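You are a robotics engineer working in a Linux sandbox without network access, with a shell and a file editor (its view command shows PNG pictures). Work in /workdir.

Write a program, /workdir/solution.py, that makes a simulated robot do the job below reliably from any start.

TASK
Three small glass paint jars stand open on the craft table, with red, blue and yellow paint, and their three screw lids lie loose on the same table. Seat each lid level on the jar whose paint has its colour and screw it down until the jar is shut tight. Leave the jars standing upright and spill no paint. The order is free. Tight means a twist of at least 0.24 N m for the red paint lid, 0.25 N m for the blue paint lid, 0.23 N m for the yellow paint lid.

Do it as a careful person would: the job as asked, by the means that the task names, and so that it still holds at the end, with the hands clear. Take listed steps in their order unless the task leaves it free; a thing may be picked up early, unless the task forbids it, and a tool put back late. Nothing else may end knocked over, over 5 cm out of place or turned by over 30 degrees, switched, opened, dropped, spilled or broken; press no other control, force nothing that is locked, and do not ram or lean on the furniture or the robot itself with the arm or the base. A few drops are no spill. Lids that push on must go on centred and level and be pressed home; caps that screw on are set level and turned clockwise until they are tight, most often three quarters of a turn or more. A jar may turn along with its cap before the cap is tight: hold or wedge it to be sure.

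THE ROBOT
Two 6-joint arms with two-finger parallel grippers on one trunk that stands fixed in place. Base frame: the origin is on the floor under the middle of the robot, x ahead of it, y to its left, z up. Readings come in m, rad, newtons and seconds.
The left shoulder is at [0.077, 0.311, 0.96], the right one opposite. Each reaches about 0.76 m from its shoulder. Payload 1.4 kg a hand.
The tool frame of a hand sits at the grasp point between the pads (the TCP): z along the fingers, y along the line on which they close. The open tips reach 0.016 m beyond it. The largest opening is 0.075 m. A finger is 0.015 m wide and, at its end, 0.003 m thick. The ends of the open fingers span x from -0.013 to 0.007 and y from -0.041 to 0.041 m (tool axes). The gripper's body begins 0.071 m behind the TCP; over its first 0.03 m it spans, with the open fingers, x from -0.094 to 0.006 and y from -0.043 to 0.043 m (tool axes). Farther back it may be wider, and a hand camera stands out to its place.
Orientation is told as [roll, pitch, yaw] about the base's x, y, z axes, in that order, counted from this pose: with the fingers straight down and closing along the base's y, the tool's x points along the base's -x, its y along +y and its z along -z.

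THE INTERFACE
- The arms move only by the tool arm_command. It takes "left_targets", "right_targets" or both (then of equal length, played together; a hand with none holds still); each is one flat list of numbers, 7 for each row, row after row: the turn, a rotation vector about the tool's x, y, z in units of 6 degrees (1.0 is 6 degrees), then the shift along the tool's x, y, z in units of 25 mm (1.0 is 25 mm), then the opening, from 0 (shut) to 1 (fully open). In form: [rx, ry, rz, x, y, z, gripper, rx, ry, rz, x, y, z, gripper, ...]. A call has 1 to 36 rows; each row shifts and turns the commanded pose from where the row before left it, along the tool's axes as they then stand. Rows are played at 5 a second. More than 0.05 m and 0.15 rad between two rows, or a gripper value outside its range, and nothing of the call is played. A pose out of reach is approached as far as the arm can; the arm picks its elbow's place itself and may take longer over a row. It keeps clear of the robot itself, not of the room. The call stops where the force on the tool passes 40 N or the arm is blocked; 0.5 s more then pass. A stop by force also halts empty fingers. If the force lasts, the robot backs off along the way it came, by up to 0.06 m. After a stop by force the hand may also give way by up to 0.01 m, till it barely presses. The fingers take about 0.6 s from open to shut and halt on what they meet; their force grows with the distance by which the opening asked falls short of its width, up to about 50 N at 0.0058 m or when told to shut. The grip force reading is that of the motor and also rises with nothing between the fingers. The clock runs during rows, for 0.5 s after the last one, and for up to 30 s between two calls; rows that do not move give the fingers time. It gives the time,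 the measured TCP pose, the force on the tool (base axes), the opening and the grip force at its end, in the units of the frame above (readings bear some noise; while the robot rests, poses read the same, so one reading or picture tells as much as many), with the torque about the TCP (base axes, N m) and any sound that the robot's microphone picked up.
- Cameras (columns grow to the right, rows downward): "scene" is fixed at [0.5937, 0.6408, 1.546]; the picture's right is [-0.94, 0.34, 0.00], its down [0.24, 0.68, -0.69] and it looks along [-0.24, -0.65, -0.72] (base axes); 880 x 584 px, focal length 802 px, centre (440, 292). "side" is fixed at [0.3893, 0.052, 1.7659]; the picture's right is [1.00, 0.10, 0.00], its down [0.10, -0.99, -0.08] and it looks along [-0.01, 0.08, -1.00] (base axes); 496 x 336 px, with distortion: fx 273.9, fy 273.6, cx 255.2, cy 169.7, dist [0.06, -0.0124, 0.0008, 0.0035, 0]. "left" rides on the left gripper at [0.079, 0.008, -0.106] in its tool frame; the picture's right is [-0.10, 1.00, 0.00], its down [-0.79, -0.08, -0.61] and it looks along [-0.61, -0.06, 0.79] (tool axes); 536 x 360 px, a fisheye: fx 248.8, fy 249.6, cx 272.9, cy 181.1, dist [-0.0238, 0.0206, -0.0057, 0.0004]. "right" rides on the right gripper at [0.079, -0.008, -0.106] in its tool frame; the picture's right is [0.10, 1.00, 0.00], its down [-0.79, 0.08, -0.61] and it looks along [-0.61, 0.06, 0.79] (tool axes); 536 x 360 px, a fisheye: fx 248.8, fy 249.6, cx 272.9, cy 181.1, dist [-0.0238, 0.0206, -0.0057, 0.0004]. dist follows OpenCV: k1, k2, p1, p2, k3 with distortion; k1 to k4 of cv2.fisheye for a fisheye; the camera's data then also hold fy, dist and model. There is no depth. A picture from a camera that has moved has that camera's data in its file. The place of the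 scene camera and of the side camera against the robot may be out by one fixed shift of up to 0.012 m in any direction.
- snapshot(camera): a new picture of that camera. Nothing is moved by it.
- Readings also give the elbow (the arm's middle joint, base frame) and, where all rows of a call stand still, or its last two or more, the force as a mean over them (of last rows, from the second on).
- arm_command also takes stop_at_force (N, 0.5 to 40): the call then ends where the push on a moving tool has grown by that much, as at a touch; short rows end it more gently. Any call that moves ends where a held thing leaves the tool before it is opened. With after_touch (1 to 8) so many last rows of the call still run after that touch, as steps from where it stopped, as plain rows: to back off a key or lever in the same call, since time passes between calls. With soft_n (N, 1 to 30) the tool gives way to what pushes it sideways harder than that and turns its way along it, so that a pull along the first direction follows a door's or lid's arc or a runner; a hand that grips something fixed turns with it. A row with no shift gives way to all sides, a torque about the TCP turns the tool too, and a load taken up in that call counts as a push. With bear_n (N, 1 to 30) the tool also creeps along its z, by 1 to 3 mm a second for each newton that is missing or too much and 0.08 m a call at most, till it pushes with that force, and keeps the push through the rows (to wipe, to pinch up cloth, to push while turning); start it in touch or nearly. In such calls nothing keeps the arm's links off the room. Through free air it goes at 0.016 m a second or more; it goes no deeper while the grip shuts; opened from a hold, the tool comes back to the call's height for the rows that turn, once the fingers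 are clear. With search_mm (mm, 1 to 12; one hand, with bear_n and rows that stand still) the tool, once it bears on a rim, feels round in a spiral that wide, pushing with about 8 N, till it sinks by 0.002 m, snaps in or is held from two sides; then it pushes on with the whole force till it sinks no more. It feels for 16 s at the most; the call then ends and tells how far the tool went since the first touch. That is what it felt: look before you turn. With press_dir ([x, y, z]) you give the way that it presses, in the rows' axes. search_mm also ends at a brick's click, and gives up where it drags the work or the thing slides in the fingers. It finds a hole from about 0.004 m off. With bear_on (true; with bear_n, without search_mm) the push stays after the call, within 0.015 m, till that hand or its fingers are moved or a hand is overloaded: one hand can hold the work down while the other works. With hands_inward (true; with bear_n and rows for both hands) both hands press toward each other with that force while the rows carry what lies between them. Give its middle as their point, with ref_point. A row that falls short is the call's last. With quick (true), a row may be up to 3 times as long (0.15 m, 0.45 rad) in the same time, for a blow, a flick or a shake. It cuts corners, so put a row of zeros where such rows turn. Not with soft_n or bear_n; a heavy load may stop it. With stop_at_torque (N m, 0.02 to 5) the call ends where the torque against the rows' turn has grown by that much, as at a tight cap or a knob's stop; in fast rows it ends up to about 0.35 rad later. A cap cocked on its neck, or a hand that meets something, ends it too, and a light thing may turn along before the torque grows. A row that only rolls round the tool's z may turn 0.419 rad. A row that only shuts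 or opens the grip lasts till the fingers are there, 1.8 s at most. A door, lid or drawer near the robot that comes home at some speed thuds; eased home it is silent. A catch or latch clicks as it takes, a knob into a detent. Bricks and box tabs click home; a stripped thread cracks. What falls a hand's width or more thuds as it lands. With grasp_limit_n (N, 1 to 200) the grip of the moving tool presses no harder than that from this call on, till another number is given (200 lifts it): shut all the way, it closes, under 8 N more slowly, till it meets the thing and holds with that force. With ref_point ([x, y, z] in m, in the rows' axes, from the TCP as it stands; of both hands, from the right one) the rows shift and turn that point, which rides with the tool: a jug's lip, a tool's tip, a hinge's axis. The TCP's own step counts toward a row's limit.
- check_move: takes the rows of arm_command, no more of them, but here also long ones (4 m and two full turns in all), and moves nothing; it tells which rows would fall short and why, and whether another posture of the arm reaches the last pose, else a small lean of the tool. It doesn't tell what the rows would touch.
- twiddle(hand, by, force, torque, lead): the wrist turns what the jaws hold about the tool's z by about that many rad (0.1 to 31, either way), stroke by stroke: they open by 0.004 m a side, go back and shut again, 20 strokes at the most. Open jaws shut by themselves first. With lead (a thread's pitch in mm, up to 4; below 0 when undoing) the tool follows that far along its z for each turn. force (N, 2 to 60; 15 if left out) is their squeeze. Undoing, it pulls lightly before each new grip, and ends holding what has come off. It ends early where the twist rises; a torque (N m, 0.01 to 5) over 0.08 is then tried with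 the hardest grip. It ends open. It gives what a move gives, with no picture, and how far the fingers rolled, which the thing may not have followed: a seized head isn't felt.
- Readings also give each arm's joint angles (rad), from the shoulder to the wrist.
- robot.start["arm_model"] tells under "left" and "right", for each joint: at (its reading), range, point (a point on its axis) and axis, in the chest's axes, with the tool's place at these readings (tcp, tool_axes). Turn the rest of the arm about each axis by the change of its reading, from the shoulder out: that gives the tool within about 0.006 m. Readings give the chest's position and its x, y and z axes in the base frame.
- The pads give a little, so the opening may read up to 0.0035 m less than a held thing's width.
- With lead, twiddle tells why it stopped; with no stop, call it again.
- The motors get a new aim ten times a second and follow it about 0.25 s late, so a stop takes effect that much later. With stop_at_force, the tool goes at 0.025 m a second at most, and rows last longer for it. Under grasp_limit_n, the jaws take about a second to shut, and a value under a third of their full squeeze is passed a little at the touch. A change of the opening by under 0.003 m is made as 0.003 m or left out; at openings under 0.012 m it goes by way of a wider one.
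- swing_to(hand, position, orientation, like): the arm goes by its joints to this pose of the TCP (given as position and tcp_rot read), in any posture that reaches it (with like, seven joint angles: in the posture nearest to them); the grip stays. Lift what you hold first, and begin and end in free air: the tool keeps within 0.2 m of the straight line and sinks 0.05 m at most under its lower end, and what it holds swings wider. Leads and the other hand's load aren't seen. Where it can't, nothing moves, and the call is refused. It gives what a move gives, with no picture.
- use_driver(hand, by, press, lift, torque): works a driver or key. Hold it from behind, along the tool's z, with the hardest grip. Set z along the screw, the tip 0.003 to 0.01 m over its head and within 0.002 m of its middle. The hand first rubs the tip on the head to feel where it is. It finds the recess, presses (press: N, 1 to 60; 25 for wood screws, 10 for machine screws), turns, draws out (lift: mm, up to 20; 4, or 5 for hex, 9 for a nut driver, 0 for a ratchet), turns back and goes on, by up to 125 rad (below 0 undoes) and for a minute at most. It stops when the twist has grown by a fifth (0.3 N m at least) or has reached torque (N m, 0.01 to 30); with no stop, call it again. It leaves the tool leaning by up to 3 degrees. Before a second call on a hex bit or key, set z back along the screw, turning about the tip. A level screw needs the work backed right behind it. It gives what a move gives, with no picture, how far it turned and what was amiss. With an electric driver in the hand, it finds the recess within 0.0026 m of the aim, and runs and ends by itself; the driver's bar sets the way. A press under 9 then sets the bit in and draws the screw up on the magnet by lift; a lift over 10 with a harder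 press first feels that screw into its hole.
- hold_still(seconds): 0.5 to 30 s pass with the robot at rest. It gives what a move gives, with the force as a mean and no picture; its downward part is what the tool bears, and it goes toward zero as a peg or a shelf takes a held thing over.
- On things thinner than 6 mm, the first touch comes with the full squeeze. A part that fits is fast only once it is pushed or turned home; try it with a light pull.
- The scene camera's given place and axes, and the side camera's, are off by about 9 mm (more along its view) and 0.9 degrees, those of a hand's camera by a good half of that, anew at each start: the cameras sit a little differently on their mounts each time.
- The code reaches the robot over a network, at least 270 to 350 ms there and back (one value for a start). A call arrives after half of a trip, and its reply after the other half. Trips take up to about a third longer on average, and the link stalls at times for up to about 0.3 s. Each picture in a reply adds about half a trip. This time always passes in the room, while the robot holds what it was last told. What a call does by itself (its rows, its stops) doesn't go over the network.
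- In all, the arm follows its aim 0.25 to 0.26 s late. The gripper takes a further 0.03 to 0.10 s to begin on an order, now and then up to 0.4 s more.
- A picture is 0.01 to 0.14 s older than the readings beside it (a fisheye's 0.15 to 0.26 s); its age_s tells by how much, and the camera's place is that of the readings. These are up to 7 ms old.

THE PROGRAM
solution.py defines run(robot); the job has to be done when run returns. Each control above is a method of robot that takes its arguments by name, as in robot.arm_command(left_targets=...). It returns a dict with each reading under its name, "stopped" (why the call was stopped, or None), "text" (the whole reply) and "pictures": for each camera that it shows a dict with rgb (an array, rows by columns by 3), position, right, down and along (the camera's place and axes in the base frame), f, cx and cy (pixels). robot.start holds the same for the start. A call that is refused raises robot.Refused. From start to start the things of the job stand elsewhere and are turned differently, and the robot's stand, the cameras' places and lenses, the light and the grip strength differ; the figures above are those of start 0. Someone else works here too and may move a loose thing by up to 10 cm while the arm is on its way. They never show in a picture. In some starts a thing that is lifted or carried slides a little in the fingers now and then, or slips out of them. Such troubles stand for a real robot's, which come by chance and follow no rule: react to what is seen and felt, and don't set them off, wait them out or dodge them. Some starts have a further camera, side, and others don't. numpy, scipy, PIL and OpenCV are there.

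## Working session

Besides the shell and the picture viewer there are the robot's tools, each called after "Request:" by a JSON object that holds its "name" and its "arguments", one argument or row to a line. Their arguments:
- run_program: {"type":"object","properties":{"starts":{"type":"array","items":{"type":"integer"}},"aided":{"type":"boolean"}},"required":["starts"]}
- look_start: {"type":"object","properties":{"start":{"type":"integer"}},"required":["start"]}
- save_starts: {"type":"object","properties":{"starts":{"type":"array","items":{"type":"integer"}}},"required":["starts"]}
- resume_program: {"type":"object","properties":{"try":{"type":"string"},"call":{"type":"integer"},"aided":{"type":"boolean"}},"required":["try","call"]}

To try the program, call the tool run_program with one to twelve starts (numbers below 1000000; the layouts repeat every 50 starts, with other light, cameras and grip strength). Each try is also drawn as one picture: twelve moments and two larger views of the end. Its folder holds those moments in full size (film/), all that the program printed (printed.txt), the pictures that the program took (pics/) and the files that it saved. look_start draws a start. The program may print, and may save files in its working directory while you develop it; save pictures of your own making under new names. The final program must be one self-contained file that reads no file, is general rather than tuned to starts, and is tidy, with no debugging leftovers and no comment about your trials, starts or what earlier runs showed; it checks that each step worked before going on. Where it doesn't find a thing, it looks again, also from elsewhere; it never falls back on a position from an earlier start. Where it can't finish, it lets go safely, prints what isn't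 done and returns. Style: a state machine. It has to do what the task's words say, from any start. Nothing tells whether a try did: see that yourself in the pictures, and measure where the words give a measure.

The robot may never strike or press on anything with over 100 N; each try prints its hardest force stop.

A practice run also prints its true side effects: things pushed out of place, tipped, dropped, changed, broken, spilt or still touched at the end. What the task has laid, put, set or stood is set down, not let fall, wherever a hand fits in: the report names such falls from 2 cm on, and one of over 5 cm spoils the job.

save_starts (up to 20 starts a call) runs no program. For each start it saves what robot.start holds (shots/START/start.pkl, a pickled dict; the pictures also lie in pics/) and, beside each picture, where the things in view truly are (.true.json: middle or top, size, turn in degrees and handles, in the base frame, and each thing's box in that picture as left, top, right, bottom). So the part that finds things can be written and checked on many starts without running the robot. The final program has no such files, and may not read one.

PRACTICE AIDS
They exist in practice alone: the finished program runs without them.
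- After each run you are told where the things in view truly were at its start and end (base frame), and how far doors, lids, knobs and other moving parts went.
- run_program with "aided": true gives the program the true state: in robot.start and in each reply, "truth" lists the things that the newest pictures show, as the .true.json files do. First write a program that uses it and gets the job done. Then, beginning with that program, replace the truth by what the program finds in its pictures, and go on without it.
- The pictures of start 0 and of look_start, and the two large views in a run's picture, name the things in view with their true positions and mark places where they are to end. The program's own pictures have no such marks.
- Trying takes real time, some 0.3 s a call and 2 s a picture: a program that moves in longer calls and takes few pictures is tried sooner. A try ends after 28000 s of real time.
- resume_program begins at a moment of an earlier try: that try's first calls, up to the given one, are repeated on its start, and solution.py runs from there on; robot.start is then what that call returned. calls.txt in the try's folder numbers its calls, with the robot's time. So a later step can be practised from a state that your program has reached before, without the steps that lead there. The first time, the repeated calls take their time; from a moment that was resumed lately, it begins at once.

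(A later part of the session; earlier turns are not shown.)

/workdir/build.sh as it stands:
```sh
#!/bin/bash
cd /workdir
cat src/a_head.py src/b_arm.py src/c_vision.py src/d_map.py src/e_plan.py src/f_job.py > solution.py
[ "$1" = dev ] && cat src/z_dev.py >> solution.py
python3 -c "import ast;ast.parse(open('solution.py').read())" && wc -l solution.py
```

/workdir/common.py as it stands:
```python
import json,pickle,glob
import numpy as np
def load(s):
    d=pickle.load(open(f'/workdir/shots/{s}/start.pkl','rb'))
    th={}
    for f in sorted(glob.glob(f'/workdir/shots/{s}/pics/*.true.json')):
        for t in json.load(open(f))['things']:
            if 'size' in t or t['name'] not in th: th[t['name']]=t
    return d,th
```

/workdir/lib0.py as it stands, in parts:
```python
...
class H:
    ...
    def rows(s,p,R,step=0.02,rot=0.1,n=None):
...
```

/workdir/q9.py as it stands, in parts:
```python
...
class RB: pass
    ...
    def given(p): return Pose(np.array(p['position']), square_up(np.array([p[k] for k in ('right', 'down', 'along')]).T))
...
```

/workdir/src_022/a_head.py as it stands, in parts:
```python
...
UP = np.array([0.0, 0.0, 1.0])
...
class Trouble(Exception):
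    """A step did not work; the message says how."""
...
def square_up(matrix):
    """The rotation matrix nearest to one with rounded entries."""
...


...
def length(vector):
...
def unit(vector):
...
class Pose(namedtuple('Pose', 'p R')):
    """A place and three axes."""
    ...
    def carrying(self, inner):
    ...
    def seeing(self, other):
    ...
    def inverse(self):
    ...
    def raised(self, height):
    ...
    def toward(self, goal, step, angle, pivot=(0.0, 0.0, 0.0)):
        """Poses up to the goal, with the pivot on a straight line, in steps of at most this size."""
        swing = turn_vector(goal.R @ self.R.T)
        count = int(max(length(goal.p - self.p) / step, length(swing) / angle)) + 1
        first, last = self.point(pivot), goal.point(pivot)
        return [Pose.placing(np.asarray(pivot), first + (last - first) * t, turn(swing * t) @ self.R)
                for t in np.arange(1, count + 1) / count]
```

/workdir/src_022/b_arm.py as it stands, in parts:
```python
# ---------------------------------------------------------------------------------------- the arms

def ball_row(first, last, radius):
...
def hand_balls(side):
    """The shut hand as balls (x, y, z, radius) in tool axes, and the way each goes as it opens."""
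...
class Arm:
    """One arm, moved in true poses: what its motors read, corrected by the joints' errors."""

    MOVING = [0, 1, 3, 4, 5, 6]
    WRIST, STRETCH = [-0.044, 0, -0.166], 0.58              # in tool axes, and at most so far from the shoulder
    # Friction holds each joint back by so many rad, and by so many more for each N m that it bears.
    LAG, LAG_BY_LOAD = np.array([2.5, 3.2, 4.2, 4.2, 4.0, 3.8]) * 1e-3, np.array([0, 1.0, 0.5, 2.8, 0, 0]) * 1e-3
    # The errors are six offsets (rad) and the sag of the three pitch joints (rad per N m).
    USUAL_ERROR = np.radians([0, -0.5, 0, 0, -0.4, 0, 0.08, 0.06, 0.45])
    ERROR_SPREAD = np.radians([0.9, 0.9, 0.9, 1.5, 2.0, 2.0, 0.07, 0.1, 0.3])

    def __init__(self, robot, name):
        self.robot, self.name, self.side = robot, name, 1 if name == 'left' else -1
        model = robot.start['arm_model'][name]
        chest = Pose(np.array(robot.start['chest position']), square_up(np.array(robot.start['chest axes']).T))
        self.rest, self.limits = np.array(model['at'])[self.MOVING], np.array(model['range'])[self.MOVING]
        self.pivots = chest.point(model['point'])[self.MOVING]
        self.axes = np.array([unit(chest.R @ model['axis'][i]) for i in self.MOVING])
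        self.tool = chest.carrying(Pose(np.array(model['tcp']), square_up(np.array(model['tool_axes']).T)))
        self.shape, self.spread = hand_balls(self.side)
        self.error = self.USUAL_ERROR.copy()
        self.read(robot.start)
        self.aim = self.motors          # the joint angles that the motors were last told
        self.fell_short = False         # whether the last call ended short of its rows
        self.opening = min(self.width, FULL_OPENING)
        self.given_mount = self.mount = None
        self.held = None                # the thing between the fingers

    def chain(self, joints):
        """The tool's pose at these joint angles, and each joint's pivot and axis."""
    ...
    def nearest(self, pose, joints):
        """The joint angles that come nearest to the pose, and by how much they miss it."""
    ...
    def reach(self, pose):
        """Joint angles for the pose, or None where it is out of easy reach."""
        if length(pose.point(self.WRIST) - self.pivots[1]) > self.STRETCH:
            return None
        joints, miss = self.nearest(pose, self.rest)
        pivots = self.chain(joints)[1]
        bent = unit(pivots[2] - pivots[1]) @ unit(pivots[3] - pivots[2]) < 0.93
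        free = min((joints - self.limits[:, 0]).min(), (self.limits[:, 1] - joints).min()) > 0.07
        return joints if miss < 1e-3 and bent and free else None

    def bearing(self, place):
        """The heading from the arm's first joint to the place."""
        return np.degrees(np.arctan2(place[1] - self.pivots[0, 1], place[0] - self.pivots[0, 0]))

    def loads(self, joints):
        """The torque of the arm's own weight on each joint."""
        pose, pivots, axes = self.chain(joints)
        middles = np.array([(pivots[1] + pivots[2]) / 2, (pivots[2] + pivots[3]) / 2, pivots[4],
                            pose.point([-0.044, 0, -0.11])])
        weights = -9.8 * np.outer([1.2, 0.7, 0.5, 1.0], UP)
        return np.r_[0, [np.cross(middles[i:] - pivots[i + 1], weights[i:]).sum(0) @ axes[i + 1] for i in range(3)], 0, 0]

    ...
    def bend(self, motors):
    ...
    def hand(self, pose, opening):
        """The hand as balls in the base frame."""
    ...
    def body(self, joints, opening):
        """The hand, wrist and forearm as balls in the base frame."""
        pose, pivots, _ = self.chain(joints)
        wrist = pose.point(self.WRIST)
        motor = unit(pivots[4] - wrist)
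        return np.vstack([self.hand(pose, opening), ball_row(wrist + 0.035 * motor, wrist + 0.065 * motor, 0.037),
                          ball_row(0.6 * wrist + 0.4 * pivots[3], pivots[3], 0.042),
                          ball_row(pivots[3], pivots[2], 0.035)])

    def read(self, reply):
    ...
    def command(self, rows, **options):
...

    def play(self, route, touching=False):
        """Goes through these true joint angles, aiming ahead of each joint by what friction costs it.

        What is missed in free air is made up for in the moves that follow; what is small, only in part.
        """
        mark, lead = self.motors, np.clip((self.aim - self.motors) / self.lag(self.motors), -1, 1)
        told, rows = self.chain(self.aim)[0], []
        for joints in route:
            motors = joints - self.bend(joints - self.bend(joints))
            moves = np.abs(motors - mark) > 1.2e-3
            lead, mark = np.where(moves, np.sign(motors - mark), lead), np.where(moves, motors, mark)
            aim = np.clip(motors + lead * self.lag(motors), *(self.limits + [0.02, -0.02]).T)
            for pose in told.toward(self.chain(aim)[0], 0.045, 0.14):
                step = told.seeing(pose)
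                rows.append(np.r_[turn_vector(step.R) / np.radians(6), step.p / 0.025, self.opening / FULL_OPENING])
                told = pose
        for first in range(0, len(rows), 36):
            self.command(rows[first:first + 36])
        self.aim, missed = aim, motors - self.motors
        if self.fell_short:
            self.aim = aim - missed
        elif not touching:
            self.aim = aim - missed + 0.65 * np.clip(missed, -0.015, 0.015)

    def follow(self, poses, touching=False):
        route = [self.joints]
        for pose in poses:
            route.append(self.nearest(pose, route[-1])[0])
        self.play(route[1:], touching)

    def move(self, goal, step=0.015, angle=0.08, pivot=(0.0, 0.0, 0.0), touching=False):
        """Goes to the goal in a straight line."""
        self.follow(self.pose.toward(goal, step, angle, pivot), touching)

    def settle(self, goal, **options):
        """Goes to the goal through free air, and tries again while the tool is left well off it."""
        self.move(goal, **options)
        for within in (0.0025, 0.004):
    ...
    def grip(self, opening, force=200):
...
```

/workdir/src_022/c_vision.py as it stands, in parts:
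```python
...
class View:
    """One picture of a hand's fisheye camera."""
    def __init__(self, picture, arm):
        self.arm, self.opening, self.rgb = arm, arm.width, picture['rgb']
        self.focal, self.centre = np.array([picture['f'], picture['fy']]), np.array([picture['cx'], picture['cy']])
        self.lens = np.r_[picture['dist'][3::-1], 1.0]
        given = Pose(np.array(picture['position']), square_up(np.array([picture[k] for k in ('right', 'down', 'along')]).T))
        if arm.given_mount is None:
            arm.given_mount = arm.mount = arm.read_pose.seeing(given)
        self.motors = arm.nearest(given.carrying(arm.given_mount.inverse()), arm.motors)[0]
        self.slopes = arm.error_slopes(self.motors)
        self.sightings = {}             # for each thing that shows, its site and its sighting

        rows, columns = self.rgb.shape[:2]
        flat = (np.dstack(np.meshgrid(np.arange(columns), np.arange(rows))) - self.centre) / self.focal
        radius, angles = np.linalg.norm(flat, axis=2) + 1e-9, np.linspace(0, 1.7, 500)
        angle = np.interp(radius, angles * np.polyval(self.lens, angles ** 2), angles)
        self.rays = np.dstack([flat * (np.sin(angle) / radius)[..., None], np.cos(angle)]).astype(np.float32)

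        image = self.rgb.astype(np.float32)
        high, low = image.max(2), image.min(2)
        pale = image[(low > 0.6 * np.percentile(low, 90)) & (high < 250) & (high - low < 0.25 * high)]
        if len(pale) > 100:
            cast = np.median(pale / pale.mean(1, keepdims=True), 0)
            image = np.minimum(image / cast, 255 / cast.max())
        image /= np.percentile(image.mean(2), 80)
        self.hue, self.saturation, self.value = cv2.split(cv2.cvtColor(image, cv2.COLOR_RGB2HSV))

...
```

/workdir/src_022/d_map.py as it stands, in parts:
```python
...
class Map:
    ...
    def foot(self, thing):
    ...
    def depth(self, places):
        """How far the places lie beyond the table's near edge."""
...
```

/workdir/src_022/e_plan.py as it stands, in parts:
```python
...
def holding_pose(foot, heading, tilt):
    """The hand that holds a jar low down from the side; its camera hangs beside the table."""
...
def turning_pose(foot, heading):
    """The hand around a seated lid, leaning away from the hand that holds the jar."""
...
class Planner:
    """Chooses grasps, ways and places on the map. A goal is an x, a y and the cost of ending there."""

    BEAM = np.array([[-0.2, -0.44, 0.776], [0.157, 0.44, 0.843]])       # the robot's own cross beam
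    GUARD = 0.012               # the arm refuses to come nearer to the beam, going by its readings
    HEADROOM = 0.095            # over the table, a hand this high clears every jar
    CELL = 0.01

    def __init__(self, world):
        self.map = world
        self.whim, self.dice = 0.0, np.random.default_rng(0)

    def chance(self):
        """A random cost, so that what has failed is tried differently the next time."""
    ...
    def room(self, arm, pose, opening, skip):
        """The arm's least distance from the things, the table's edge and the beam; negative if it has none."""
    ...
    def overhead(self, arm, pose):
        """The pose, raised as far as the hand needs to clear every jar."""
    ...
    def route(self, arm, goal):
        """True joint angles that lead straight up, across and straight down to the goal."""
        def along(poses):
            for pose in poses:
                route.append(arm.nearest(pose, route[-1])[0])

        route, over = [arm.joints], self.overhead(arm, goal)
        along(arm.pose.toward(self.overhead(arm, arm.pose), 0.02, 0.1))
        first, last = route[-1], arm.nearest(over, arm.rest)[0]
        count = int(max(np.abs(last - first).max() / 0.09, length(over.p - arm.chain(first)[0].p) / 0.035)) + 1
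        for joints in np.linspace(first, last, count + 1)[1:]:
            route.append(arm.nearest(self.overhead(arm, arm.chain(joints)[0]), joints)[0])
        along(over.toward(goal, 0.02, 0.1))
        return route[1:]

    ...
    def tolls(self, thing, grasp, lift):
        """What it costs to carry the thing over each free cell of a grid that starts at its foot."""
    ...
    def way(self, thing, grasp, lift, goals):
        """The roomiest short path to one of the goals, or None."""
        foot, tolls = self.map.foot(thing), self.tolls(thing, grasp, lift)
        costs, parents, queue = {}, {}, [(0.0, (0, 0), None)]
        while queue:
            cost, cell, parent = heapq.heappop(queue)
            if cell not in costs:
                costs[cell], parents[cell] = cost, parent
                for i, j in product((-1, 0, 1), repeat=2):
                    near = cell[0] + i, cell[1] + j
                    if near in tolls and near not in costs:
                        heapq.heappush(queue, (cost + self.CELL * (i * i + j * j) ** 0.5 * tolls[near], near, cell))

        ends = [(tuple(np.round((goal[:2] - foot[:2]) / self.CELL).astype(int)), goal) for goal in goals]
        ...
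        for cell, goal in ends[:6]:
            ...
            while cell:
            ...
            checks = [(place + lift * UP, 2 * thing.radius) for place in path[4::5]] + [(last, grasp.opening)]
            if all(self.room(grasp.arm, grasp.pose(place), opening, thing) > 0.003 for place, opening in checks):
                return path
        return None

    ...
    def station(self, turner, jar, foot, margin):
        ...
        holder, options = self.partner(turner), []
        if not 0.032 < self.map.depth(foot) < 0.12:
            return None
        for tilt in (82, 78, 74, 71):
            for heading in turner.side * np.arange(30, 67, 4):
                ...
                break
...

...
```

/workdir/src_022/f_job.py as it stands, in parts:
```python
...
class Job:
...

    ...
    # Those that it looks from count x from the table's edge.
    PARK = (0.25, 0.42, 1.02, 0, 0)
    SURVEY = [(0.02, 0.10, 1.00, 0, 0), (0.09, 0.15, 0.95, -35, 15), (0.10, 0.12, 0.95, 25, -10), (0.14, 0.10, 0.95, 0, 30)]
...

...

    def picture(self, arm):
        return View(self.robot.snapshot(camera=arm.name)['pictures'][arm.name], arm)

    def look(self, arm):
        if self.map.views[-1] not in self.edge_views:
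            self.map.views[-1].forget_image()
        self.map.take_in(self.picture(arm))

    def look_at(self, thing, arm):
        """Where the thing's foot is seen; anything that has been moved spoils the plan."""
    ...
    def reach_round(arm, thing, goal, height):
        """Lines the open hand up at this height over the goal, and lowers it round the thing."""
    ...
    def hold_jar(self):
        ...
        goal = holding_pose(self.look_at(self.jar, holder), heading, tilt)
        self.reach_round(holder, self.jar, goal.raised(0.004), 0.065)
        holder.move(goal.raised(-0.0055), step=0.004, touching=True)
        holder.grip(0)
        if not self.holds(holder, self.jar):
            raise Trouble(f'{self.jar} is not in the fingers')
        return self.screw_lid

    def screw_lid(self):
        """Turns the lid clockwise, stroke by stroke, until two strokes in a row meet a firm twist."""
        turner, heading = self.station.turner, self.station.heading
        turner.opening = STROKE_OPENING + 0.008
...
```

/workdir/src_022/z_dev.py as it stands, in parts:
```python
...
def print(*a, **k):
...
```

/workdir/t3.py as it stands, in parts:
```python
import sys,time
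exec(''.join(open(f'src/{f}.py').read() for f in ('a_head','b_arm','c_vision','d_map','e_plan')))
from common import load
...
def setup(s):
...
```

```bash
cd /workdir && cat > /tmp/ed.py <<'E'
def sub(f,a,b):
    s=open(f'src/{f}.py').read(); assert s.count(a)==1,(f,a,s.count(a)); open(f'src/{f}.py','w').write(s.replace(a,b))
E
cat > /tmp/p1.py <<'E'
exec(open('/tmp/ed.py').read())
sub('a_head','''# ---------------------------------------------------------------------------------------- the arms
''','''def camera_pose(picture):
    return Pose(np.array(picture['position']), square_up(np.array([picture[k] for k in ('right', 'down', 'along')]).T))


# ---------------------------------------------------------------------------------------- the arms
''') if False else None
sub('a_head','''                for t in np.arange(1, count + 1) / count]
''','''                for t in np.arange(1, count + 1) / count]


def camera_pose(picture):
    return Pose(np.array(picture['position']), square_up(np.array([picture[k] for k in ('right', 'down', 'along')]).T))
''')
sub('b_arm','''    # Friction holds each''','''    EASE = np.array([0.09, 0.09, 0.47, 0.09, 0.09, 0.09])   # rad that planned poses leave to each motor's ends
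    # Friction holds each''')
sub('b_arm','''        self.shape, self.spread = hand_balls(self.side)
''','''        upper, fore = np.diff(self.pivots[1:4], axis=0)
        self.limits[2, 0] = self.rest[2] - np.arccos(unit(upper) @ unit(fore))      # the elbow ends where it is straight
        self.shape, self.spread = hand_balls(self.side)
''')
sub('b_arm','''        self.given_mount = self.mount = None
''','''        self.given_mount = self.mount = self.read_pose.seeing(camera_pose(robot.start['pictures'][name]))
''')
sub('b_arm','''        joints, miss = self.nearest(pose, self.rest)
        pivots = self.chain(joints)[1]
        bent = unit(pivots[2] - pivots[1]) @ unit(pivots[3] - pivots[2]) < 0.93
        free = min((joints - self.limits[:, 0]).min(), (self.limits[:, 1] - joints).min()) > 0.07
        return joints if miss < 1e-3 and bent and free else None
''','''        joints, miss = self.nearest(pose, self.rest)
        return joints if miss < 1e-3 and all(self.slack(joints) > self.EASE) else None

    def approach(self, pose, joints):
        """Joint angles for the pose, drawn toward the shoulder as far as the elbow needs to stay bent."""
        inward = unit((self.pivots[0] - pose.p) * [1, 1, 0])
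        for back in np.arange(0, 0.3, 0.004):
            found = self.nearest(Pose(pose.p + back * inward, pose.R), joints)[0]
            if self.slack(found)[2] > 0.32:
                break
        return found

    def slack(self, joints):
        """How far each motor is from the nearer of its ends."""
        motors = joints - self.bend(joints)
        return np.minimum(motors - self.limits[:, 0], self.limits[:, 1] - motors)
''')
sub('b_arm','''                          ball_row(0.6 * wrist + 0.4 * pivots[3], pivots[3], 0.042),
''','''                          ball_row(0.6 * wrist + 0.4 * pivots[3], pivots[3], 0.042), np.r_[pivots[3], 0.058],
''')
sub('b_arm','''    def play(self, route, touching=False):
        """Goes through''','''    def drive(self, route, touching):
        """Goes through''')
sub('b_arm','''*(self.limits + [0.02, -0.02]).T)''','''*(self.limits + [0.05, -0.05]).T)''')
sub('b_arm','''            self.command(rows[first:first + 36])
        self.aim, missed = aim, motors - self.motors
        if self.fell_short:
            self.aim = aim - missed
        elif not touching:
            self.aim = aim - missed + 0.65 * np.clip(missed, -0.015, 0.015)

    def follow(self, poses, touching=False):
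        route = [self.joints]
        for pose in poses:
            route.append(self.nearest(pose, route[-1])[0])
''','''            self.command(rows[first:first + 36])
            if self.fell_short:
                return
        missed = motors - self.motors
        self.aim = aim if touching else aim - missed + 0.65 * np.clip(missed, -0.015, 0.015)

    def play(self, route, touching=False):
        """Drives along the route, and takes it up again behind a row that fell short."""
        for _ in range(4):
            self.drive(route, touching)
            route = route[np.argmin([length(joints - self.joints) for joints in route]) + 1:]
            if not self.fell_short or not route:
                return
        raise Trouble(f'the {self.name} arm does not get there')

    def follow(self, poses, touching=False):
        route = [self.joints]
        for pose in poses:
            route.append(self.approach(pose, route[-1]))
''')
sub('c_vision','''        given = Pose(np.array(picture['position']), square_up(np.array([picture[k] for k in ('right', 'down', 'along')]).T))
        if arm.given_mount is None:
            arm.given_mount = arm.mount = arm.read_pose.seeing(given)
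        self.motors = arm.nearest(given.carrying(arm.given_mount.inverse()), arm.motors)[0]
''','''        self.motors = arm.nearest(camera_pose(picture).carrying(arm.given_mount.inverse()), arm.motors)[0]
''')
sub('e_plan','GUARD = 0.012 ','GUARD = 0.004 ')
sub('e_plan','''        self.whim, self.dice = 0.0, np.random.default_rng(0)
''','''        self.whim, self.dice = 0.0, np.random.default_rng(0)
        self.shunned = []           # places at which a jar could not be held
''')
sub('e_plan','''                route.append(arm.nearest(pose, route[-1])[0])
''','''                route.append(arm.approach(pose, route[-1]))
''')
sub('e_plan','arm.nearest(over, arm.rest)[0]','arm.approach(over, arm.rest)')
sub('e_plan','''route.append(arm.nearest(self.overhead(arm, arm.chain(joints)[0]), joints)[0])''','''route.append(arm.approach(self.overhead(arm, arm.chain(joints)[0]), joints))''')
sub('e_plan','''            if all(self.room(grasp.arm, grasp.pose(place), opening, thing) > 0.003 for place, opening in checks):
                return path
''','''            clear = all(self.room(arm, grasp.pose(place), opening, thing) > 0.003 for place, opening in checks)
            if clear and arm.reach(self.overhead(arm, grasp.pose(last))) is not None:
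                return path
''')
sub('e_plan','''        foot, tolls = self.map.foot(thing), self.tolls(thing, grasp, lift)
''','''        arm, foot, tolls = grasp.arm, self.map.foot(thing), self.tolls(thing, grasp, lift)
''')
sub('e_plan','''        if not 0.032 < self.map.depth(foot) < 0.12:
            return None
        for tilt in (82, 78, 74, 71):''','''        if not 0.032 < self.map.depth(foot) < 0.12 or any(length(foot - place) < 0.025 for place in self.shunned):
            return None
        for tilt in (82, 78, 74, 71, 69):''')
sub('f_job','PARK = (0.25, 0.42, 1.02, 0, 0)','PARK = (0.27, 0.42, 1.02, 0, 12)')
sub('f_job','''    def picture(self, arm):
        return View(self.robot.snapshot(camera=arm.name)['pictures'][arm.name], arm)
''','''    def picture(self, arm):
        """A picture from the hand's camera, taken anew as long as the arm is still on the move."""
        for _ in range(4):
            before, view = arm.pose, View(self.robot.snapshot(camera=arm.name)['pictures'][arm.name], arm)
            arm.motors = view.motors
            if length(arm.pose.p - before.p) < 0.0013:
                break
        return view
''')
sub('f_job','''        self.reach_round(holder, self.jar, goal.raised(0.004), 0.065)
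        holder.move(goal.raised(-0.0055), step=0.004, touching=True)
        holder.grip(0)
''','''        try:
            self.reach_round(holder, self.jar, goal.raised(0.004), 0.065)
            holder.move(goal.raised(-0.0055), step=0.004, touching=True)
            if holder.pose.p[2] > goal.p[2] + 0.006:
                raise Trouble(f'the fingers did not get down to the foot of {self.jar}')
        except Trouble:
            self.plan.shunned.append(self.map.foot(self.jar))
            raise
        holder.grip(0)
''')
E
python3 /tmp/p1.py && ./build.sh dev && (python3 t3.py $(seq 0 19) > /tmp/t3a.txt & python3 t3.py $(seq 20 39) > /tmp/t3b.txt; wait; cat /tmp/t3a.txt /tmp/t3b.txt | cut -c1-190)
```

```text
1568 solution.py
0 y r  at [ 0.403 -0.156] hd (-34, 82, 0.009) lid[r s0 t5 lift0.007 n7] hook 22.78 0.3s
0 b l W10 jar[r s-30 t29 lift0.007 n27] at [0.37 0.09] hd (50, 74, 0.018) lid[l s0 t13 lift0.007 n8] hook -34.0 back[r s0 t21 lift0.007 n20] 0.000 2.6s
0 r l W10 jar[l s0 t13 lift0.007 n21] at [0.37 0.33] hd (50, 82, 0.015) lid[l s0 t5 lift0.007 n17] hook 5.547 back[l s0 t13 lift0.007 n21] 0.000 1.8s
1 y r W10 jar[r s0 t5 lift0.007 n9] at [ 0.32 -0.3 ] hd (-54, 71, 0.014) lid[r s0 t5 lift0.007 n10] hook -14.9 back[r s0 t5 lift0.007 n9] 0.000 2.4s
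1 b r W6 jar[r s0 t5 lift0.007 n17] at [ 0.32 -0.15] hd (-54, 69, 0.014) lid[r s0 t5 lift0.007 n9] hook 30.01 back[r s0 t5 lift0.007 n17] 0.000 3.7s
1 r l W10 jar[l s0 t13 lift0.007 n25] at [0.32 0.3 ] hd (54, 71, 0.014) lid[l s0 t5 lift0.007 n19] hook -14.9 back[l s0 t5 lift0.007 n23] 0.010 2.6s
2 y r W10 jar[r s0 t5 lift0.007 n11] at [ 0.32 -0.18] hd (-54, 69, 0.014) lid[r s0 t5 lift0.007 n10] hook 24.78 back[r s0 t5 lift0.007 n11] 0.000 3.1s
2 b l W10 jar[l s0 t13 lift0.007 n19] at [0.32 0.15] hd (54, 69, 0.014) lid[l s15 t5 lift0.007 n10] hook -29.9 back[l s-30 t5 lift0.007 n16] 0.014 2.6s
2 r l W10 jar[l s0 t5 lift0.007 n22] at [0.32 0.3 ] hd (54, 71, 0.014) lid[l s15 t5 lift0.007 n14] hook -14.9 back[l s0 t5 lift0.007 n22] 0.000 2.5s
3 y r  at [ 0.379 -0.113] hd (-46, 74, 0.02) lid[r s0 t5 lift0.007 n10] hook 30.42 0.4s
3 b l W10 jar[l s0 t29 lift0.007 n44] at [0.37 0.3 ] hd (50, 82, 0.014) lid[l s0 t13 lift0.007 n29] hook 0.057 back[l s0 t21 lift0.007 n36] 0.014 4.2s
3 r l W10 jar[l s0 t13 lift0.007 n21] at [0.37 0.33] hd (50, 82, 0.015) lid[l s0 t5 lift0.007 n17] hook 5.587 back[l s0 t13 lift0.007 n21] 0.000 2.0s
4 y r  at [ 0.319 -0.113] hd (-54, 69, 0.011) lid[r s-75 t5 lift0.007 n16] hook 35.82 0.6s
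4 b l W10 jar[r s0 t5 lift0.007 n26] at [0.32 0.09] hd (54, 69, 0.01) lid[l s0 t5 lift0.007 n8] hook -38.9 back[r s0 t5 lift0.007 n23] 0.000 2.4s
4 r l W10 jar[l s0 t5 lift0.007 n22] at [0.32 0.3 ] hd (54, 71, 0.014) lid[l s0 t5 lift0.007 n14] hook -15.0 back[l s0 t5 lift0.007 n20] 0.000 2.2s
5 y r W10 jar[r s15 t5 lift0.007 n10] at [ 0.32 -0.27] hd (-54, 71, 0.013) lid[r s-75 t5 lift0.007 n19] hook -8.41 back[r s0 t5 lift0.007 n10] 0.000 2.7s
5 b l W10 jar[r s0 t5 lift0.007 n24] at [0.32 0.09] hd (54, 69, 0.01) lid[l s0 t5 lift0.007 n8] hook -38.9 back[r s0 t5 lift0.007 n25] 0.000 2.8s
5 r l W10 jar[l s0 t5 lift0.007 n22] at [0.32 0.3 ] hd (54, 71, 0.014) lid[l s0 t5 lift0.007 n14] hook -14.9 back[l s0 t5 lift0.007 n21] 0.000 2.5s
6 y r W10 jar[r s0 t5 lift0.007 n10] at [ 0.32 -0.15] hd (-54, 69, 0.014) lid[r s-15 t5 lift0.007 n10] hook 29.98 back[r s0 t5 lift0.007 n10] 0.000 2.6s
6 b l W10 jar[r s0 t13 lift0.007 n25] at [0.32 0.12] hd (54, 69, 0.012) lid[l s0 t5 lift0.007 n6] hook -34.6 back[r s0 t13 lift0.007 n19] 0.000 3.0s
6 r l W10 jar[l s0 t5 lift0.007 n22] at [0.32 0.3 ] hd (54, 71, 0.014) lid[l s0 t5 lift0.007 n9] hook -14.9 back[l s0 t5 lift0.007 n22] 0.000 2.3s
7 y r  at [ 0.381 -0.114] hd (-46, 78, 0.011) lid[r s0 t5 lift0.007 n9] hook 30.10 0.4s
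7 b l W10 jar[r s0 t37 lift0.007 n28] at [0.37 0.21] hd (50, 78, 0.016) lid[l s0 t5 lift0.007 n11] hook -16.1 back[l s0 t29 lift0.007 n23] 0.010 3.8s
7 r l W10 jar[l s0 t13 lift0.007 n20] at [0.37 0.33] hd (50, 82, 0.015) lid[l s0 t5 lift0.007 n12] hook 5.549 back[l s0 t5 lift0.007 n19] 0.010 1.7s
8 y r  at [ 0.403 -0.191] hd (-34, 82, 0.011) lid[r s0 t5 lift0.007 n7] hook 17.63 0.3s
8 b l W10 jar[r s0 t37 lift0.007 n24] at [0.37 0.21] hd (50, 78, 0.016) lid[l s0 t13 lift0.007 n16] hook -16.1 back[l s0 t21 lift0.007 n22] 0.010 3.4s
8 r l W10 jar[l s-15 t29 lift0.007 n28] at [0.37 0.33] hd (50, 82, 0.015) lid[l s0 t5 lift0.007 n17] hook 5.532 back[l s0 t21 lift0.007 n23] 0.010 3.1s
9 y r W10 jar[r s0 t13 lift0.007 n24] at [ 0.37 -0.3 ] hd (-50, 82, 0.015) lid[r s0 t5 lift0.007 n10] hook 0.002 back[r s0 t13 lift0.007 n19] 0.000 2.2s
9 b l W7 jar[l s0 t21 lift0.007 n35] at [0.37 0.33] hd (50, 82, 0.015) lid[l s-45 t13 lift0.007 n34] hook 5.530 back[l s0 t21 lift0.007 n35] 0.000 2.8s
9 r l  at [0.42  0.085] hd (30, 74, 0.007) lid[l s30 t5 lift0.007 n7] hook -30.8 0.3s
10 y r W10 jar[r s0 t13 lift0.007 n11] at [ 0.42 -0.12] hd (-42, 82, 0.03) lid[r s0 t13 lift0.007 n18] hook 26.54 back[r s0 t5 lift0.007 n10] 0.014 1.7s
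10 b r W10 jar[r s15 t37 lift0.007 n25] at [ 0.42 -0.21] hd (-38, 82, 0.03) lid[r s15 t21 lift0.007 n28] hook 14.01 back[r s0 t29 lift0.007 n25] 0.010 3.8s
10 r l W10 jar[l s0 t37 lift0.007 n23] at [0.42 0.21] hd (38, 82, 0.03) lid[l s0 t13 lift0.007 n10] hook -14.0 back[l s0 t37 lift0.007 n22] 0.000 3.6s
11 y r W10 jar[r s0 t5 lift0.007 n8] at [ 0.42 -0.21] hd (-38, 82, 0.03) lid[r s0 t13 lift0.007 n10] hook 14.03 back[r s0 t5 lift0.007 n8] 0.000 1.5s
11 b l W10 jar[r s0 t45 lift0.007 n31] at [0.42 0.12] hd (42, 82, 0.03) lid[l s-45 t21 lift0.007 n12] hook -26.5 back[l s0 t37 lift0.007 n24] 0.014 3.4s
11 r l W10 jar[l s-15 t13 lift0.007 n12] at [0.42 0.12] hd (42, 82, 0.03) lid[l s-15 t5 lift0.007 n9] hook -26.5 back[l s0 t13 lift0.007 n12] 0.000 1.9s
12 y r W10 jar[r s0 t29 lift0.007 n18] at [ 0.42 -0.15] hd (-42, 82, 0.03) lid[r s0 t13 lift0.007 n10] hook 22.62 back[r s0 t21 lift0.007 n17] 0.010 2.9s
12 b l W10 jar[l s0 t37 lift0.007 n23] at [0.42 0.12] hd (42, 82, 0.03) lid[l s15 t21 lift0.007 n11] hook -26.5 back[l s0 t37 lift0.007 n19] 0.000 3.9s
12 r l W10 jar[l s0 t29 lift0.007 n22] at [0.42 0.12] hd (42, 82, 0.03) lid[l s-15 t5 lift0.007 n9] hook -26.5 back[l s0 t29 lift0.007 n22] 0.000 3.5s
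13 y r  at [ 0.391 -0.156] hd (-42, 82, 0.009) lid[r s0 t5 lift0.007 n8] hook 23.49 0.4s
13 b l W10 jar[r s0 t37 lift0.007 n31] at [0.37 0.21] hd (50, 78, 0.016) lid[l s0 t13 lift0.007 n16] hook -16.2 back[l s0 t37 lift0.007 n26] 0.000 4.3s
13 r l W10 jar[l s0 t21 lift0.007 n24] at [0.37 0.33] hd (50, 82, 0.015) lid[l s0 t5 lift0.007 n17] hook 5.512 back[l s0 t13 lift0.007 n20] 0.010 2.3s
14 y r  at [ 0.395 -0.117] hd (-38, 78, 0.012) lid[r s-15 t5 lift0.007 n12] hook 28.65 0.4s
14 b l W10 jar[r s0 t29 lift0.007 n36] at [0.37 0.18] hd (50, 78, 0.014) lid[l s15 t13 lift0.007 n14] hook -21.1 back[r s0 t29 lift0.007 n34] 0.000 3.6s
14 r l W10 jar[r s15 t29 lift0.007 n22] at [0.37 0.18] hd (50, 78, 0.014) lid[l s0 t5 lift0.007 n6] hook -21.1 back[l s0 t29 lift0.007 n21] 0.010 4.6s
15 y r  at [ 0.439 -0.146] hd (-30, 82, 0.03) lid[r s0 t13 lift0.007 n9] hook 22.12 0.5s
15 b l W6 jar[l s-15 t37 lift0.007 n33] at [0.42 0.24] hd (34, 82, 0.029) lid[l s0 t21 lift0.007 n31] hook -9.44 back[l s0 t37 lift0.007 n32] 0.010 3.6s
15 r l W10 jar[l s0 t5 lift0.007 n6] at [0.42 0.12] hd (42, 82, 0.03) lid[l s-15 t5 lift0.007 n8] hook -26.5 back[l s0 t5 lift0.007 n6] 0.000 1.5s
16 y r W10 jar[r s0 t5 lift0.007 n8] at [ 0.32 -0.18] hd (-54, 69, 0.014) lid[r s0 t5 lift0.007 n10] hook 24.79 back[r s0 t5 lift0.007 n8] 0.000 2.8s
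16 b l W10 jar[l s0 t21 lift0.007 n22] at [0.32 0.15] hd (54, 69, 0.014) lid[l s0 t5 lift0.007 n9] hook -30.0 back[l s0 t13 lift0.007 n18] 0.014 3.4s
16 r l W10 jar[l s0 t5 lift0.007 n21] at [0.32 0.3 ] hd (54, 71, 0.014) lid[l s0 t5 lift0.007 n14] hook -14.9 back[l s0 t5 lift0.007 n21] 0.000 2.3s
17 y r W10 jar[r s0 t5 lift0.007 n6] at [ 0.42 -0.12] hd (-42, 82, 0.03) lid[r s-15 t13 lift0.007 n11] hook 26.57 back[r s0 t5 lift0.007 n6] 0.000 1.6s
17 b l W10 jar[r s0 t29 lift0.007 n30] at [0.42 0.12] hd (42, 82, 0.03) lid[l s15 t21 lift0.007 n11] hook -26.5 back[r s0 t29 lift0.007 n27] 0.000 3.3s
17 r l W10 jar[l s0 t29 lift0.007 n22] at [0.42 0.12] hd (42, 82, 0.03) lid[l s-15 t5 lift0.007 n9] hook -26.5 back[l s0 t29 lift0.007 n22] 0.000 3.7s
18 y r W7 jar[r s0 t5 lift0.007 n6] at [ 0.37 -0.06] hd (-50, 74, 0.015) lid[r s0 t5 lift0.007 n21] hook 37.74 back[l s0 t5 lift0.007 n6] 0.010 1.6s
18 b r W7 jar[r s0 t5 lift0.007 n20] at [ 0.37 -0.3 ] hd (-50, 82, 0.014) lid[r s0 t13 lift0.007 n28] hook -0.01 back[r s0 t5 lift0.007 n20] 0.000 1.8s
18 r l W8 jar[l s0 t29 lift0.007 n31] at [0.37 0.3 ] hd (50, 82, 0.014) lid[l s0 t5 lift0.007 n19] hook -0.01 back[l s0 t29 lift0.007 n29] 0.000 4.6s
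19 y r  at [ 0.384 -0.025] hd (-42, 71, 0.022) lid[r s-45 t5 lift0.007 n20] hook 40.31 1.1s
19 b r W7 jar[r s0 t29 lift0.007 n28] at [ 0.37 -0.3 ] hd (-50, 82, 0.014) lid[r s-15 t13 lift0.007 n29] hook 0.002 back[r s0 t21 lift0.007 n27] 0.014 3.7s
19 r l W9 jar[l s0 t21 lift0.007 n25] at [0.37 0.3 ] hd (50, 82, 0.014) lid[l s0 t5 lift0.007 n19] hook 0.002 back[l s0 t21 lift0.007 n23] 0.000 2.6s
20 y r  at [ 0.416 -0.198] hd (-30, 78, 0.007) lid[r s-45 t5 lift0.007 n10] hook 16.01 0.3s
20 b r W6 jar[r s0 t5 lift0.007 n22] at [ 0.37 -0.33] hd (-50, 82, 0.015) lid[r s30 t13 lift0.007 n32] hook -5.48 back[r s0 t5 lift0.007 n22] 0.000 1.4s
20 r l W10 jar[l s0 t13 lift0.007 n33] at [0.37 0.3 ] hd (50, 82, 0.014) lid[l s0 t5 lift0.007 n19] hook 0.039 back[l s0 t13 lift0.007 n28] 0.000 1.9s
21 y r W10 jar[r s-30 t5 lift0.007 n34] at [ 0.37 -0.27] hd (-50, 82, 0.013) lid[r s0 t5 lift0.007 n10] hook 5.508 back[r s0 t5 lift0.007 n34] 0.010 2.0s
21 b l W6 jar[r s0 t29 lift0.007 n32] at [0.37 0.18] hd (50, 78, 0.014) lid[l s0 t13 lift0.007 n14] hook -21.1 back[r s0 t29 lift0.007 n28] 0.000 3.5s
21 r l W6 jar[l s0 t13 lift0.007 n22] at [0.37 0.33] hd (50, 82, 0.015) lid[l s0 t5 lift0.007 n17] hook 5.510 back[l s0 t13 lift0.007 n19] 0.000 1.9s
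22 y r W10 jar[r s0 t5 lift0.007 n15] at [ 0.32 -0.15] hd (-54, 69, 0.014) lid[r s0 t5 lift0.007 n10] hook 30.00 back[r s0 t5 lift0.007 n15] 0.000 2.8s
22 b l W8 jar[l s0 t21 lift0.007 n39] at [0.32 0.3 ] hd (54, 71, 0.014) lid[l s90 t13 lift0.007 n20] hook -44.9 back[l s0 t13 lift0.007 n36] 0.014 3.7s
22 r l W8 jar[l s-30 t5 lift0.007 n16] at [0.32 0.18] hd (54, 69, 0.014) lid[l s0 t5 lift0.007 n6] hook -24.7 back[l s0 t5 lift0.007 n16] 0.010 2.2s
23 y r W10 jar[r s0 t5 lift0.007 n6] at [ 0.42 -0.12] hd (-42, 82, 0.03) lid[r s0 t13 lift0.007 n13] hook 26.56 back[r s0 t5 lift0.007 n5] 0.020 1.7s
23 b l W10 jar[r s0 t37 lift0.007 n26] at [0.42 0.12] hd (42, 82, 0.03) lid[l s15 t21 lift0.007 n11] hook -26.5 back[r s0 t37 lift0.007 n24] 0.000 3.9s
23 r l W10 jar[l s0 t29 lift0.007 n22] at [0.42 0.24] hd (34, 82, 0.029) lid[l s-15 t5 lift0.007 n8] hook -9.46 back[l s0 t29 lift0.007 n22] 0.000 3.2s
24 y r  at [ 0.415 -0.199] hd (-30, 78, 0.008) lid[r s0 t5 lift0.007 n6] hook 15.85 0.3s
24 b l W10 jar[r s-15 t29 lift0.007 n35] at [0.37 0.18] hd (50, 78, 0.014) lid[l s0 t21 lift0.007 n14] hook -51.2 back[r s0 t29 lift0.007 n29] 0.000 3.8s
24 r l W10 jar[l s0 t29 lift0.007 n35] at [0.37 0.3 ] hd (50, 82, 0.014) lid[l s0 t5 lift0.007 n14] hook -0.03 back[l s0 t29 lift0.007 n29] 0.000 4.6s
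25 y r  at [ 0.392 -0.203] hd (-38, 78, 0.017) lid[r s0 t5 lift0.007 n8] hook 16.28 0.4s
25 b r W5 jar[r s0 t21 lift0.007 n26] at [ 0.37 -0.33] hd (-46, 82, 0.009) lid[r s0 t13 lift0.007 n31] hook -5.52 back[r s0 t13 lift0.007 n24] 0.014 2.6s
25 r l W10 jar[l s0 t29 lift0.007 n28] at [0.37 0.3 ] hd (50, 82, 0.014) lid[l s0 t5 lift0.007 n19] hook 0.002 back[l s0 t29 lift0.007 n26] 0.000 3.9s
26 y r W10 jar[r s0 t13 lift0.007 n12] at [ 0.42 -0.12] hd (-42, 82, 0.03) lid[r s0 t13 lift0.007 n13] hook 26.60 back[r s-30 t5 lift0.007 n11] 0.014 1.7s
26 b l W10 jar[r s-30 t37 lift0.007 n32] at [0.42 0.12] hd (42, 82, 0.03) lid[l s-30 t21 lift0.007 n12] hook -26.5 back[r s0 t37 lift0.007 n23] 0.020 3.8s
26 r l W10 jar[l s-30 t13 lift0.007 n12] at [0.42 0.12] hd (42, 82, 0.03) lid[l s-15 t5 lift0.007 n9] hook -26.5 back[l s0 t13 lift0.007 n12] 0.000 1.6s
27 y r  at [ 0.413 -0.252] hd (-30, 78, 0.01) lid[r s-30 t5 lift0.007 n6] hook 7.698 0.3s
27 b r W6 jar[r s0 t5 lift0.007 n13] at [ 0.37 -0.18] hd (-50, 78, 0.014) lid[r s0 t13 lift0.007 n13] hook 21.11 back[r s60 t5 lift0.007 n13] 0.000 1.5s
27 r l W10 jar[l s0 t21 lift0.007 n21] at [0.37 0.33] hd (50, 82, 0.015) lid[l s0 t5 lift0.007 n22] hook 5.477 back[l s0 t13 lift0.007 n20] 0.014 2.5s
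28 y r W10 jar[l s0 t13 lift0.007 n14] at [ 0.42 -0.06] hd (-34, 78, 0.023) lid[r s0 t21 lift0.007 n17] hook 33.66 back[r s0 t13 lift0.007 n13] 0.010 2.9s
28 b l W6 jar[l s0 t37 lift0.007 n42] at [0.42 0.3 ] hd (34, 82, 0.03) lid[l s0 t13 lift0.007 n24] hook -0.01 back[l s0 t37 lift0.007 n29] 0.000 3.8s
28 r l W6 jar[l s0 t29 lift0.007 n19] at [0.42 0.21] hd (38, 82, 0.03) lid[l s0 t5 lift0.007 n6] hook -14.0 back[l s0 t21 lift0.007 n18] 0.010 2.6s
29 y r W10 jar[r s15 t5 lift0.007 n11] at [ 0.32 -0.18] hd (-54, 69, 0.014) lid[r s0 t5 lift0.007 n10] hook 24.81 back[r s0 t5 lift0.007 n11] 0.000 2.8s
29 b l W10 jar[r s0 t5 lift0.007 n25] at [0.32 0.09] hd (54, 69, 0.01) lid[l s0 t5 lift0.007 n8] hook -38.9 back[r s0 t5 lift0.007 n17] 0.000 2.8s
29 r l W10 jar[l s0 t5 lift0.007 n26] at [0.32 0.3 ] hd (54, 71, 0.014) lid[l s0 t5 lift0.007 n14] hook -14.9 back[l s0 t5 lift0.007 n21] 0.000 2.7s
30 y r  at [ 0.377 -0.008] hd (-46, 71, 0.02) lid[r s0 t5 lift0.007 n21] hook 42.65 0.7s
30 b l W8 jar[l s0 t21 lift0.035 n38] at [0.37 0.3 ] hd (50, 82, 0.015) lid[l s30 t21 lift0.007 n36] hook -44.9 back[l s0 t21 lift0.007 n38] 0.000 3.2s
30 r l W8 jar[l s0 t21 lift0.007 n31] at [0.37 0.3 ] hd (50, 82, 0.015) lid[l s0 t5 lift0.007 n14] hook 0.020 back[l s0 t21 lift0.007 n27] 0.000 3.0s
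31 y r W10 jar[r s15 t5 lift0.007 n26] at [ 0.37 -0.3 ] hd (-50, 82, 0.015) lid[r s-75 t5 lift0.007 n22] hook 0.020 back[r s0 t5 lift0.007 n26] 0.000 1.7s
31 b l W9 jar[r s-15 t29 lift0.007 n48] at [0.37 0.18] hd (50, 78, 0.014) lid[l s-75 t13 lift0.007 n17] hook -21.1 back[l s0 t37 lift0.007 n39] 0.014 3.7s
31 r l W10 jar[l s0 t5 lift0.007 n22] at [0.37 0.3 ] hd (50, 82, 0.014) lid[l s0 t5 lift0.007 n14] hook 0.020 back[l s0 t5 lift0.007 n23] 0.000 1.7s
32 y r W10 jar[r s0 t5 lift0.007 n7] at [ 0.32 -0.18] hd (-54, 69, 0.014) lid[r s-15 t5 lift0.007 n12] hook 24.77 back[r s0 t5 lift0.007 n7] 0.000 2.9s
32 b r W6 jar[r s0 t5 lift0.007 n22] at [ 0.32 -0.3 ] hd (-54, 71, 0.014) lid[r s0 t5 lift0.007 n29] hook -14.9 back[r s0 t5 lift0.007 n22] 0.000 2.1s
32 r l W10 jar[l s0 t5 lift0.007 n22] at [0.32 0.3 ] hd (54, 71, 0.014) lid[l s0 t5 lift0.007 n19] hook -14.9 back[l s0 t5 lift0.007 n20] 0.000 2.7s
33 y r  at [ 0.401 -0.031] hd (-34, 74, 0.016) lid[r s0 t5 lift0.007 n15] hook 38.30 0.5s
33 b l W10 jar[l s15 t29 lift0.007 n39] at [0.37 0.33] hd (50, 82, 0.015) lid[l s-30 t5 lift0.007 n26] hook 5.567 back[l s0 t21 lift0.007 n39] 0.010 4.2s
33 r l W10 jar[l s-30 t5 lift0.007 n20] at [0.37 0.3 ] hd (50, 82, 0.014) lid[l s0 t5 lift0.007 n9] hook 0.036 back[l s0 t5 lift0.007 n17] 0.000 1.7s
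34 y r W10 jar[r s0 t13 lift0.007 n43] at [ 0.37 -0.3 ] hd (-50, 82, 0.014) lid[r s0 t5 lift0.007 n15] hook -0.01 back[r s0 t13 lift0.007 n43] 0.000 3.0s
34 b l W4 jar[l s15 t29 lift0.007 n34] at [0.37 0.3 ] hd (50, 82, 0.015) lid[l s-15 t5 lift0.007 n20] hook -0.01 back[l s0 t29 lift0.007 n32] 0.000 3.4s
34 r l W4 jar[l s0 t21 lift0.007 n29] at [0.37 0.3 ] hd (50, 82, 0.015) lid[l s0 t5 lift0.007 n9] hook -0.01 back[l s0 t21 lift0.007 n22] 0.000 2.1s
35 y r  at [ 0.357 -0.102] hd (-58, 74, 0.016) lid[r s0 t5 lift0.007 n17] hook 33.68 0.5s
35 b r W4 jar[r s0 t29 lift0.007 n25] at [ 0.37 -0.3 ] hd (-50, 82, 0.015) lid[r s45 t13 lift0.007 n23] hook -0.01 back[r s0 t29 lift0.007 n25] 0.000 2.9s
35 r l W10 jar[l s-45 t5 lift0.007 n30] at [0.37 0.3 ] hd (50, 82, 0.015) lid[l s0 t5 lift0.007 n19] hook -0.01 back[l s0 t5 lift0.007 n27] 0.010 2.0s
36 y r W10 jar[r s0 t5 lift0.007 n19] at [ 0.37 -0.3 ] hd (-50, 82, 0.014) lid[r s0 t5 lift0.007 n10] hook -0.01 back[r s0 t5 lift0.007 n19] 0.000 1.6s
36 b r W7 jar[r s0 t21 lift0.007 n28] at [ 0.37 -0.33] hd (-50, 82, 0.015) lid[r s45 t13 lift0.007 n30] hook -5.54 back[r s0 t21 lift0.007 n27] 0.000 2.6s
36 r l W10 jar[l s0 t13 lift0.007 n31] at [0.37 0.3 ] hd (50, 82, 0.014) lid[l s0 t5 lift0.007 n19] hook -0.01 back[l s-30 t5 lift0.007 n27] 0.014 1.7s
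37 y r  at [0.383 0.003] hd (-34, 71, 0.012) lid[r s0 t5 lift0.007 n20] hook 43.16 0.6s
37 b r W8 jar[l s0 t29 lift0.007 n27] at [ 0.37 -0.18] hd (-50, 78, 0.014) lid[r s-45 t5 lift0.007 n17] hook 21.15 back[r s0 t29 lift0.007 n23] 0.000 3.5s
37 r l W8 jar[l s0 t13 lift0.007 n19] at [0.37 0.33] hd (50, 82, 0.015) lid[l s-30 t13 lift0.007 n22] hook 5.530 back[l s0 t13 lift0.007 n19] 0.000 1.7s
38 y r  at [ 0.386 -0.017] hd (-42, 71, 0.022) lid[r s45 t5 lift0.007 n19] hook 40.96 1.0s
38 b l W9 jar[r s0 t29 lift0.007 n29] at [0.37 0.18] hd (50, 78, 0.014) lid[l s30 t13 lift0.007 n13] hook -21.1 back[l s0 t29 lift0.007 n26] 0.000 4.1s
38 r l W9 jar[l s0 t21 lift0.007 n25] at [0.37 0.33] hd (50, 82, 0.015) lid[l s0 t5 lift0.007 n17] hook 5.527 back[l s0 t13 lift0.007 n20] 0.014 2.4s
39 y r W10 jar[r s-30 t13 lift0.007 n12] at [ 0.42 -0.12] hd (-42, 82, 0.03) lid[r s45 t13 lift0.007 n23] hook 26.55 back[r s0 t13 lift0.007 n12] 0.000 1.6s
39 b l W10 jar[r s-15 t29 lift0.007 n49] at [0.42 0.12] hd (42, 82, 0.03) lid[l s15 t21 lift0.007 n11] hook -26.5 back[r s0 t29 lift0.007 n26] 0.000 4.2s
39 r l W10 jar[l s0 t29 lift0.007 n22] at [0.42 0.24] hd (34, 82, 0.029) lid[l s-15 t5 lift0.007 n8] hook -9.47 back[l s0 t29 lift0.007 n20] 0.000 2.9s
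```

```bash
cd /workdir && cat q6.py; cat > q6b.py <<'E'
exec(open('t3.py').read().split("if __name__")[0])
arms,M,P=setup(22); H,T=arms
foot=np.array([0.32,0.15,0.76])
for tilt in (82,78,74,71,69):
    h=H.hand(holding_pose(foot,54,tilt),0.051); o=f'tilt {tilt}'
    for sw in (0,14,18,22,26):
        g=[]
        for s in (-sw,sw):
            t=T.hand(turning_pose(foot-0.0025*UP,54+s),0.057)
            d=np.linalg.norm(h[:,None,:3]-t[None,:,:3],axis=2)-h[:,3:]-t[:,3]
            i,j=np.unravel_index(d.argmin(),d.shape); g.append((d.min(),i,j))
        d,i,j=min(g); o+=f' | {sw}: {d*1e3:.1f}'
    print(o,H.shape[i],T.shape[j])
E
python3 q6b.py
```

```text
exec(open('t3.py').read().split("if __name__")[0])
arms,M,P=setup(22); H,T=arms
foot=np.array([0.324,0.298,0.76])
def gap(a,b):
    d=np.linalg.norm(a[:,None,:3]-b[None,:,:3],axis=2)-a[:,None,3]-b[None,:,3]; i,j=np.unravel_index(d.argmin(),d.shape); return d[i,j],a[i],b[j]
for lean in (-10,-14):
  for tilt,dz in ((82,0),(74,0),(74,0.006),(74,0.014),(71,0),(68,0),(65,0),(62,0)):
    hp=holding_pose(foot,50,tilt).raised(dz); o=''
    for sw in (-26,-20,0,20,26):
        tp=Pose.placing(np.array([0.003, 0, 0.009]), foot + 0.071 * UP, tool_axes(50+sw, lean))
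        g=gap(H.hand(hp,0.051),T.hand(tp,0.057)); o+=f' {g[0]*1e3:5.1f}'
    j=H.reach(hp); piv=H.chain(j)[1][3]
    print(lean,tilt,dz,o,hp.local(g[1][:3]),tp.local(g[2][:3]),'pivot',piv,round(np.hypot(piv[0]-0.157,max(piv[2]-0.843,0))*1e3))
print(H.pivots,H.axes,H.rest)
tilt 82 | 0: 16.8 | 14: 11.7 | 18: 10.7 | 22: 9.1 | 26: 7.8 [-0.041 -0.006 -0.024  0.006] [ 0.005 -0.002  0.014  0.002]
tilt 78 | 0: 14.0 | 14: 8.9 | 18: 7.2 | 22: 5.7 | 26: 4.5 [-0.041 -0.006 -0.024  0.006] [ 0.005 -0.002  0.014  0.002]
tilt 74 | 0: 11.3 | 14: 5.5 | 18: 3.8 | 22: 2.4 | 26: 1.4 [-0.041 -0.006 -0.024  0.006] [ 0.005 -0.002  0.014  0.002]
tilt 71 | 0: 9.3 | 14: 2.9 | 18: 1.3 | 22: 0.1 | 26: -0.6 [-0.041 -0.006 -0.024  0.006] [ 0.005 -0.002  0.014  0.002]
tilt 69 | 0: 8.1 | 14: 1.2 | 18: -0.3 | 22: -1.3 | 26: -1.7 [-0.041 -0.006 -0.024  0.006] [ 0.005 -0.002  0.014  0.002]
```

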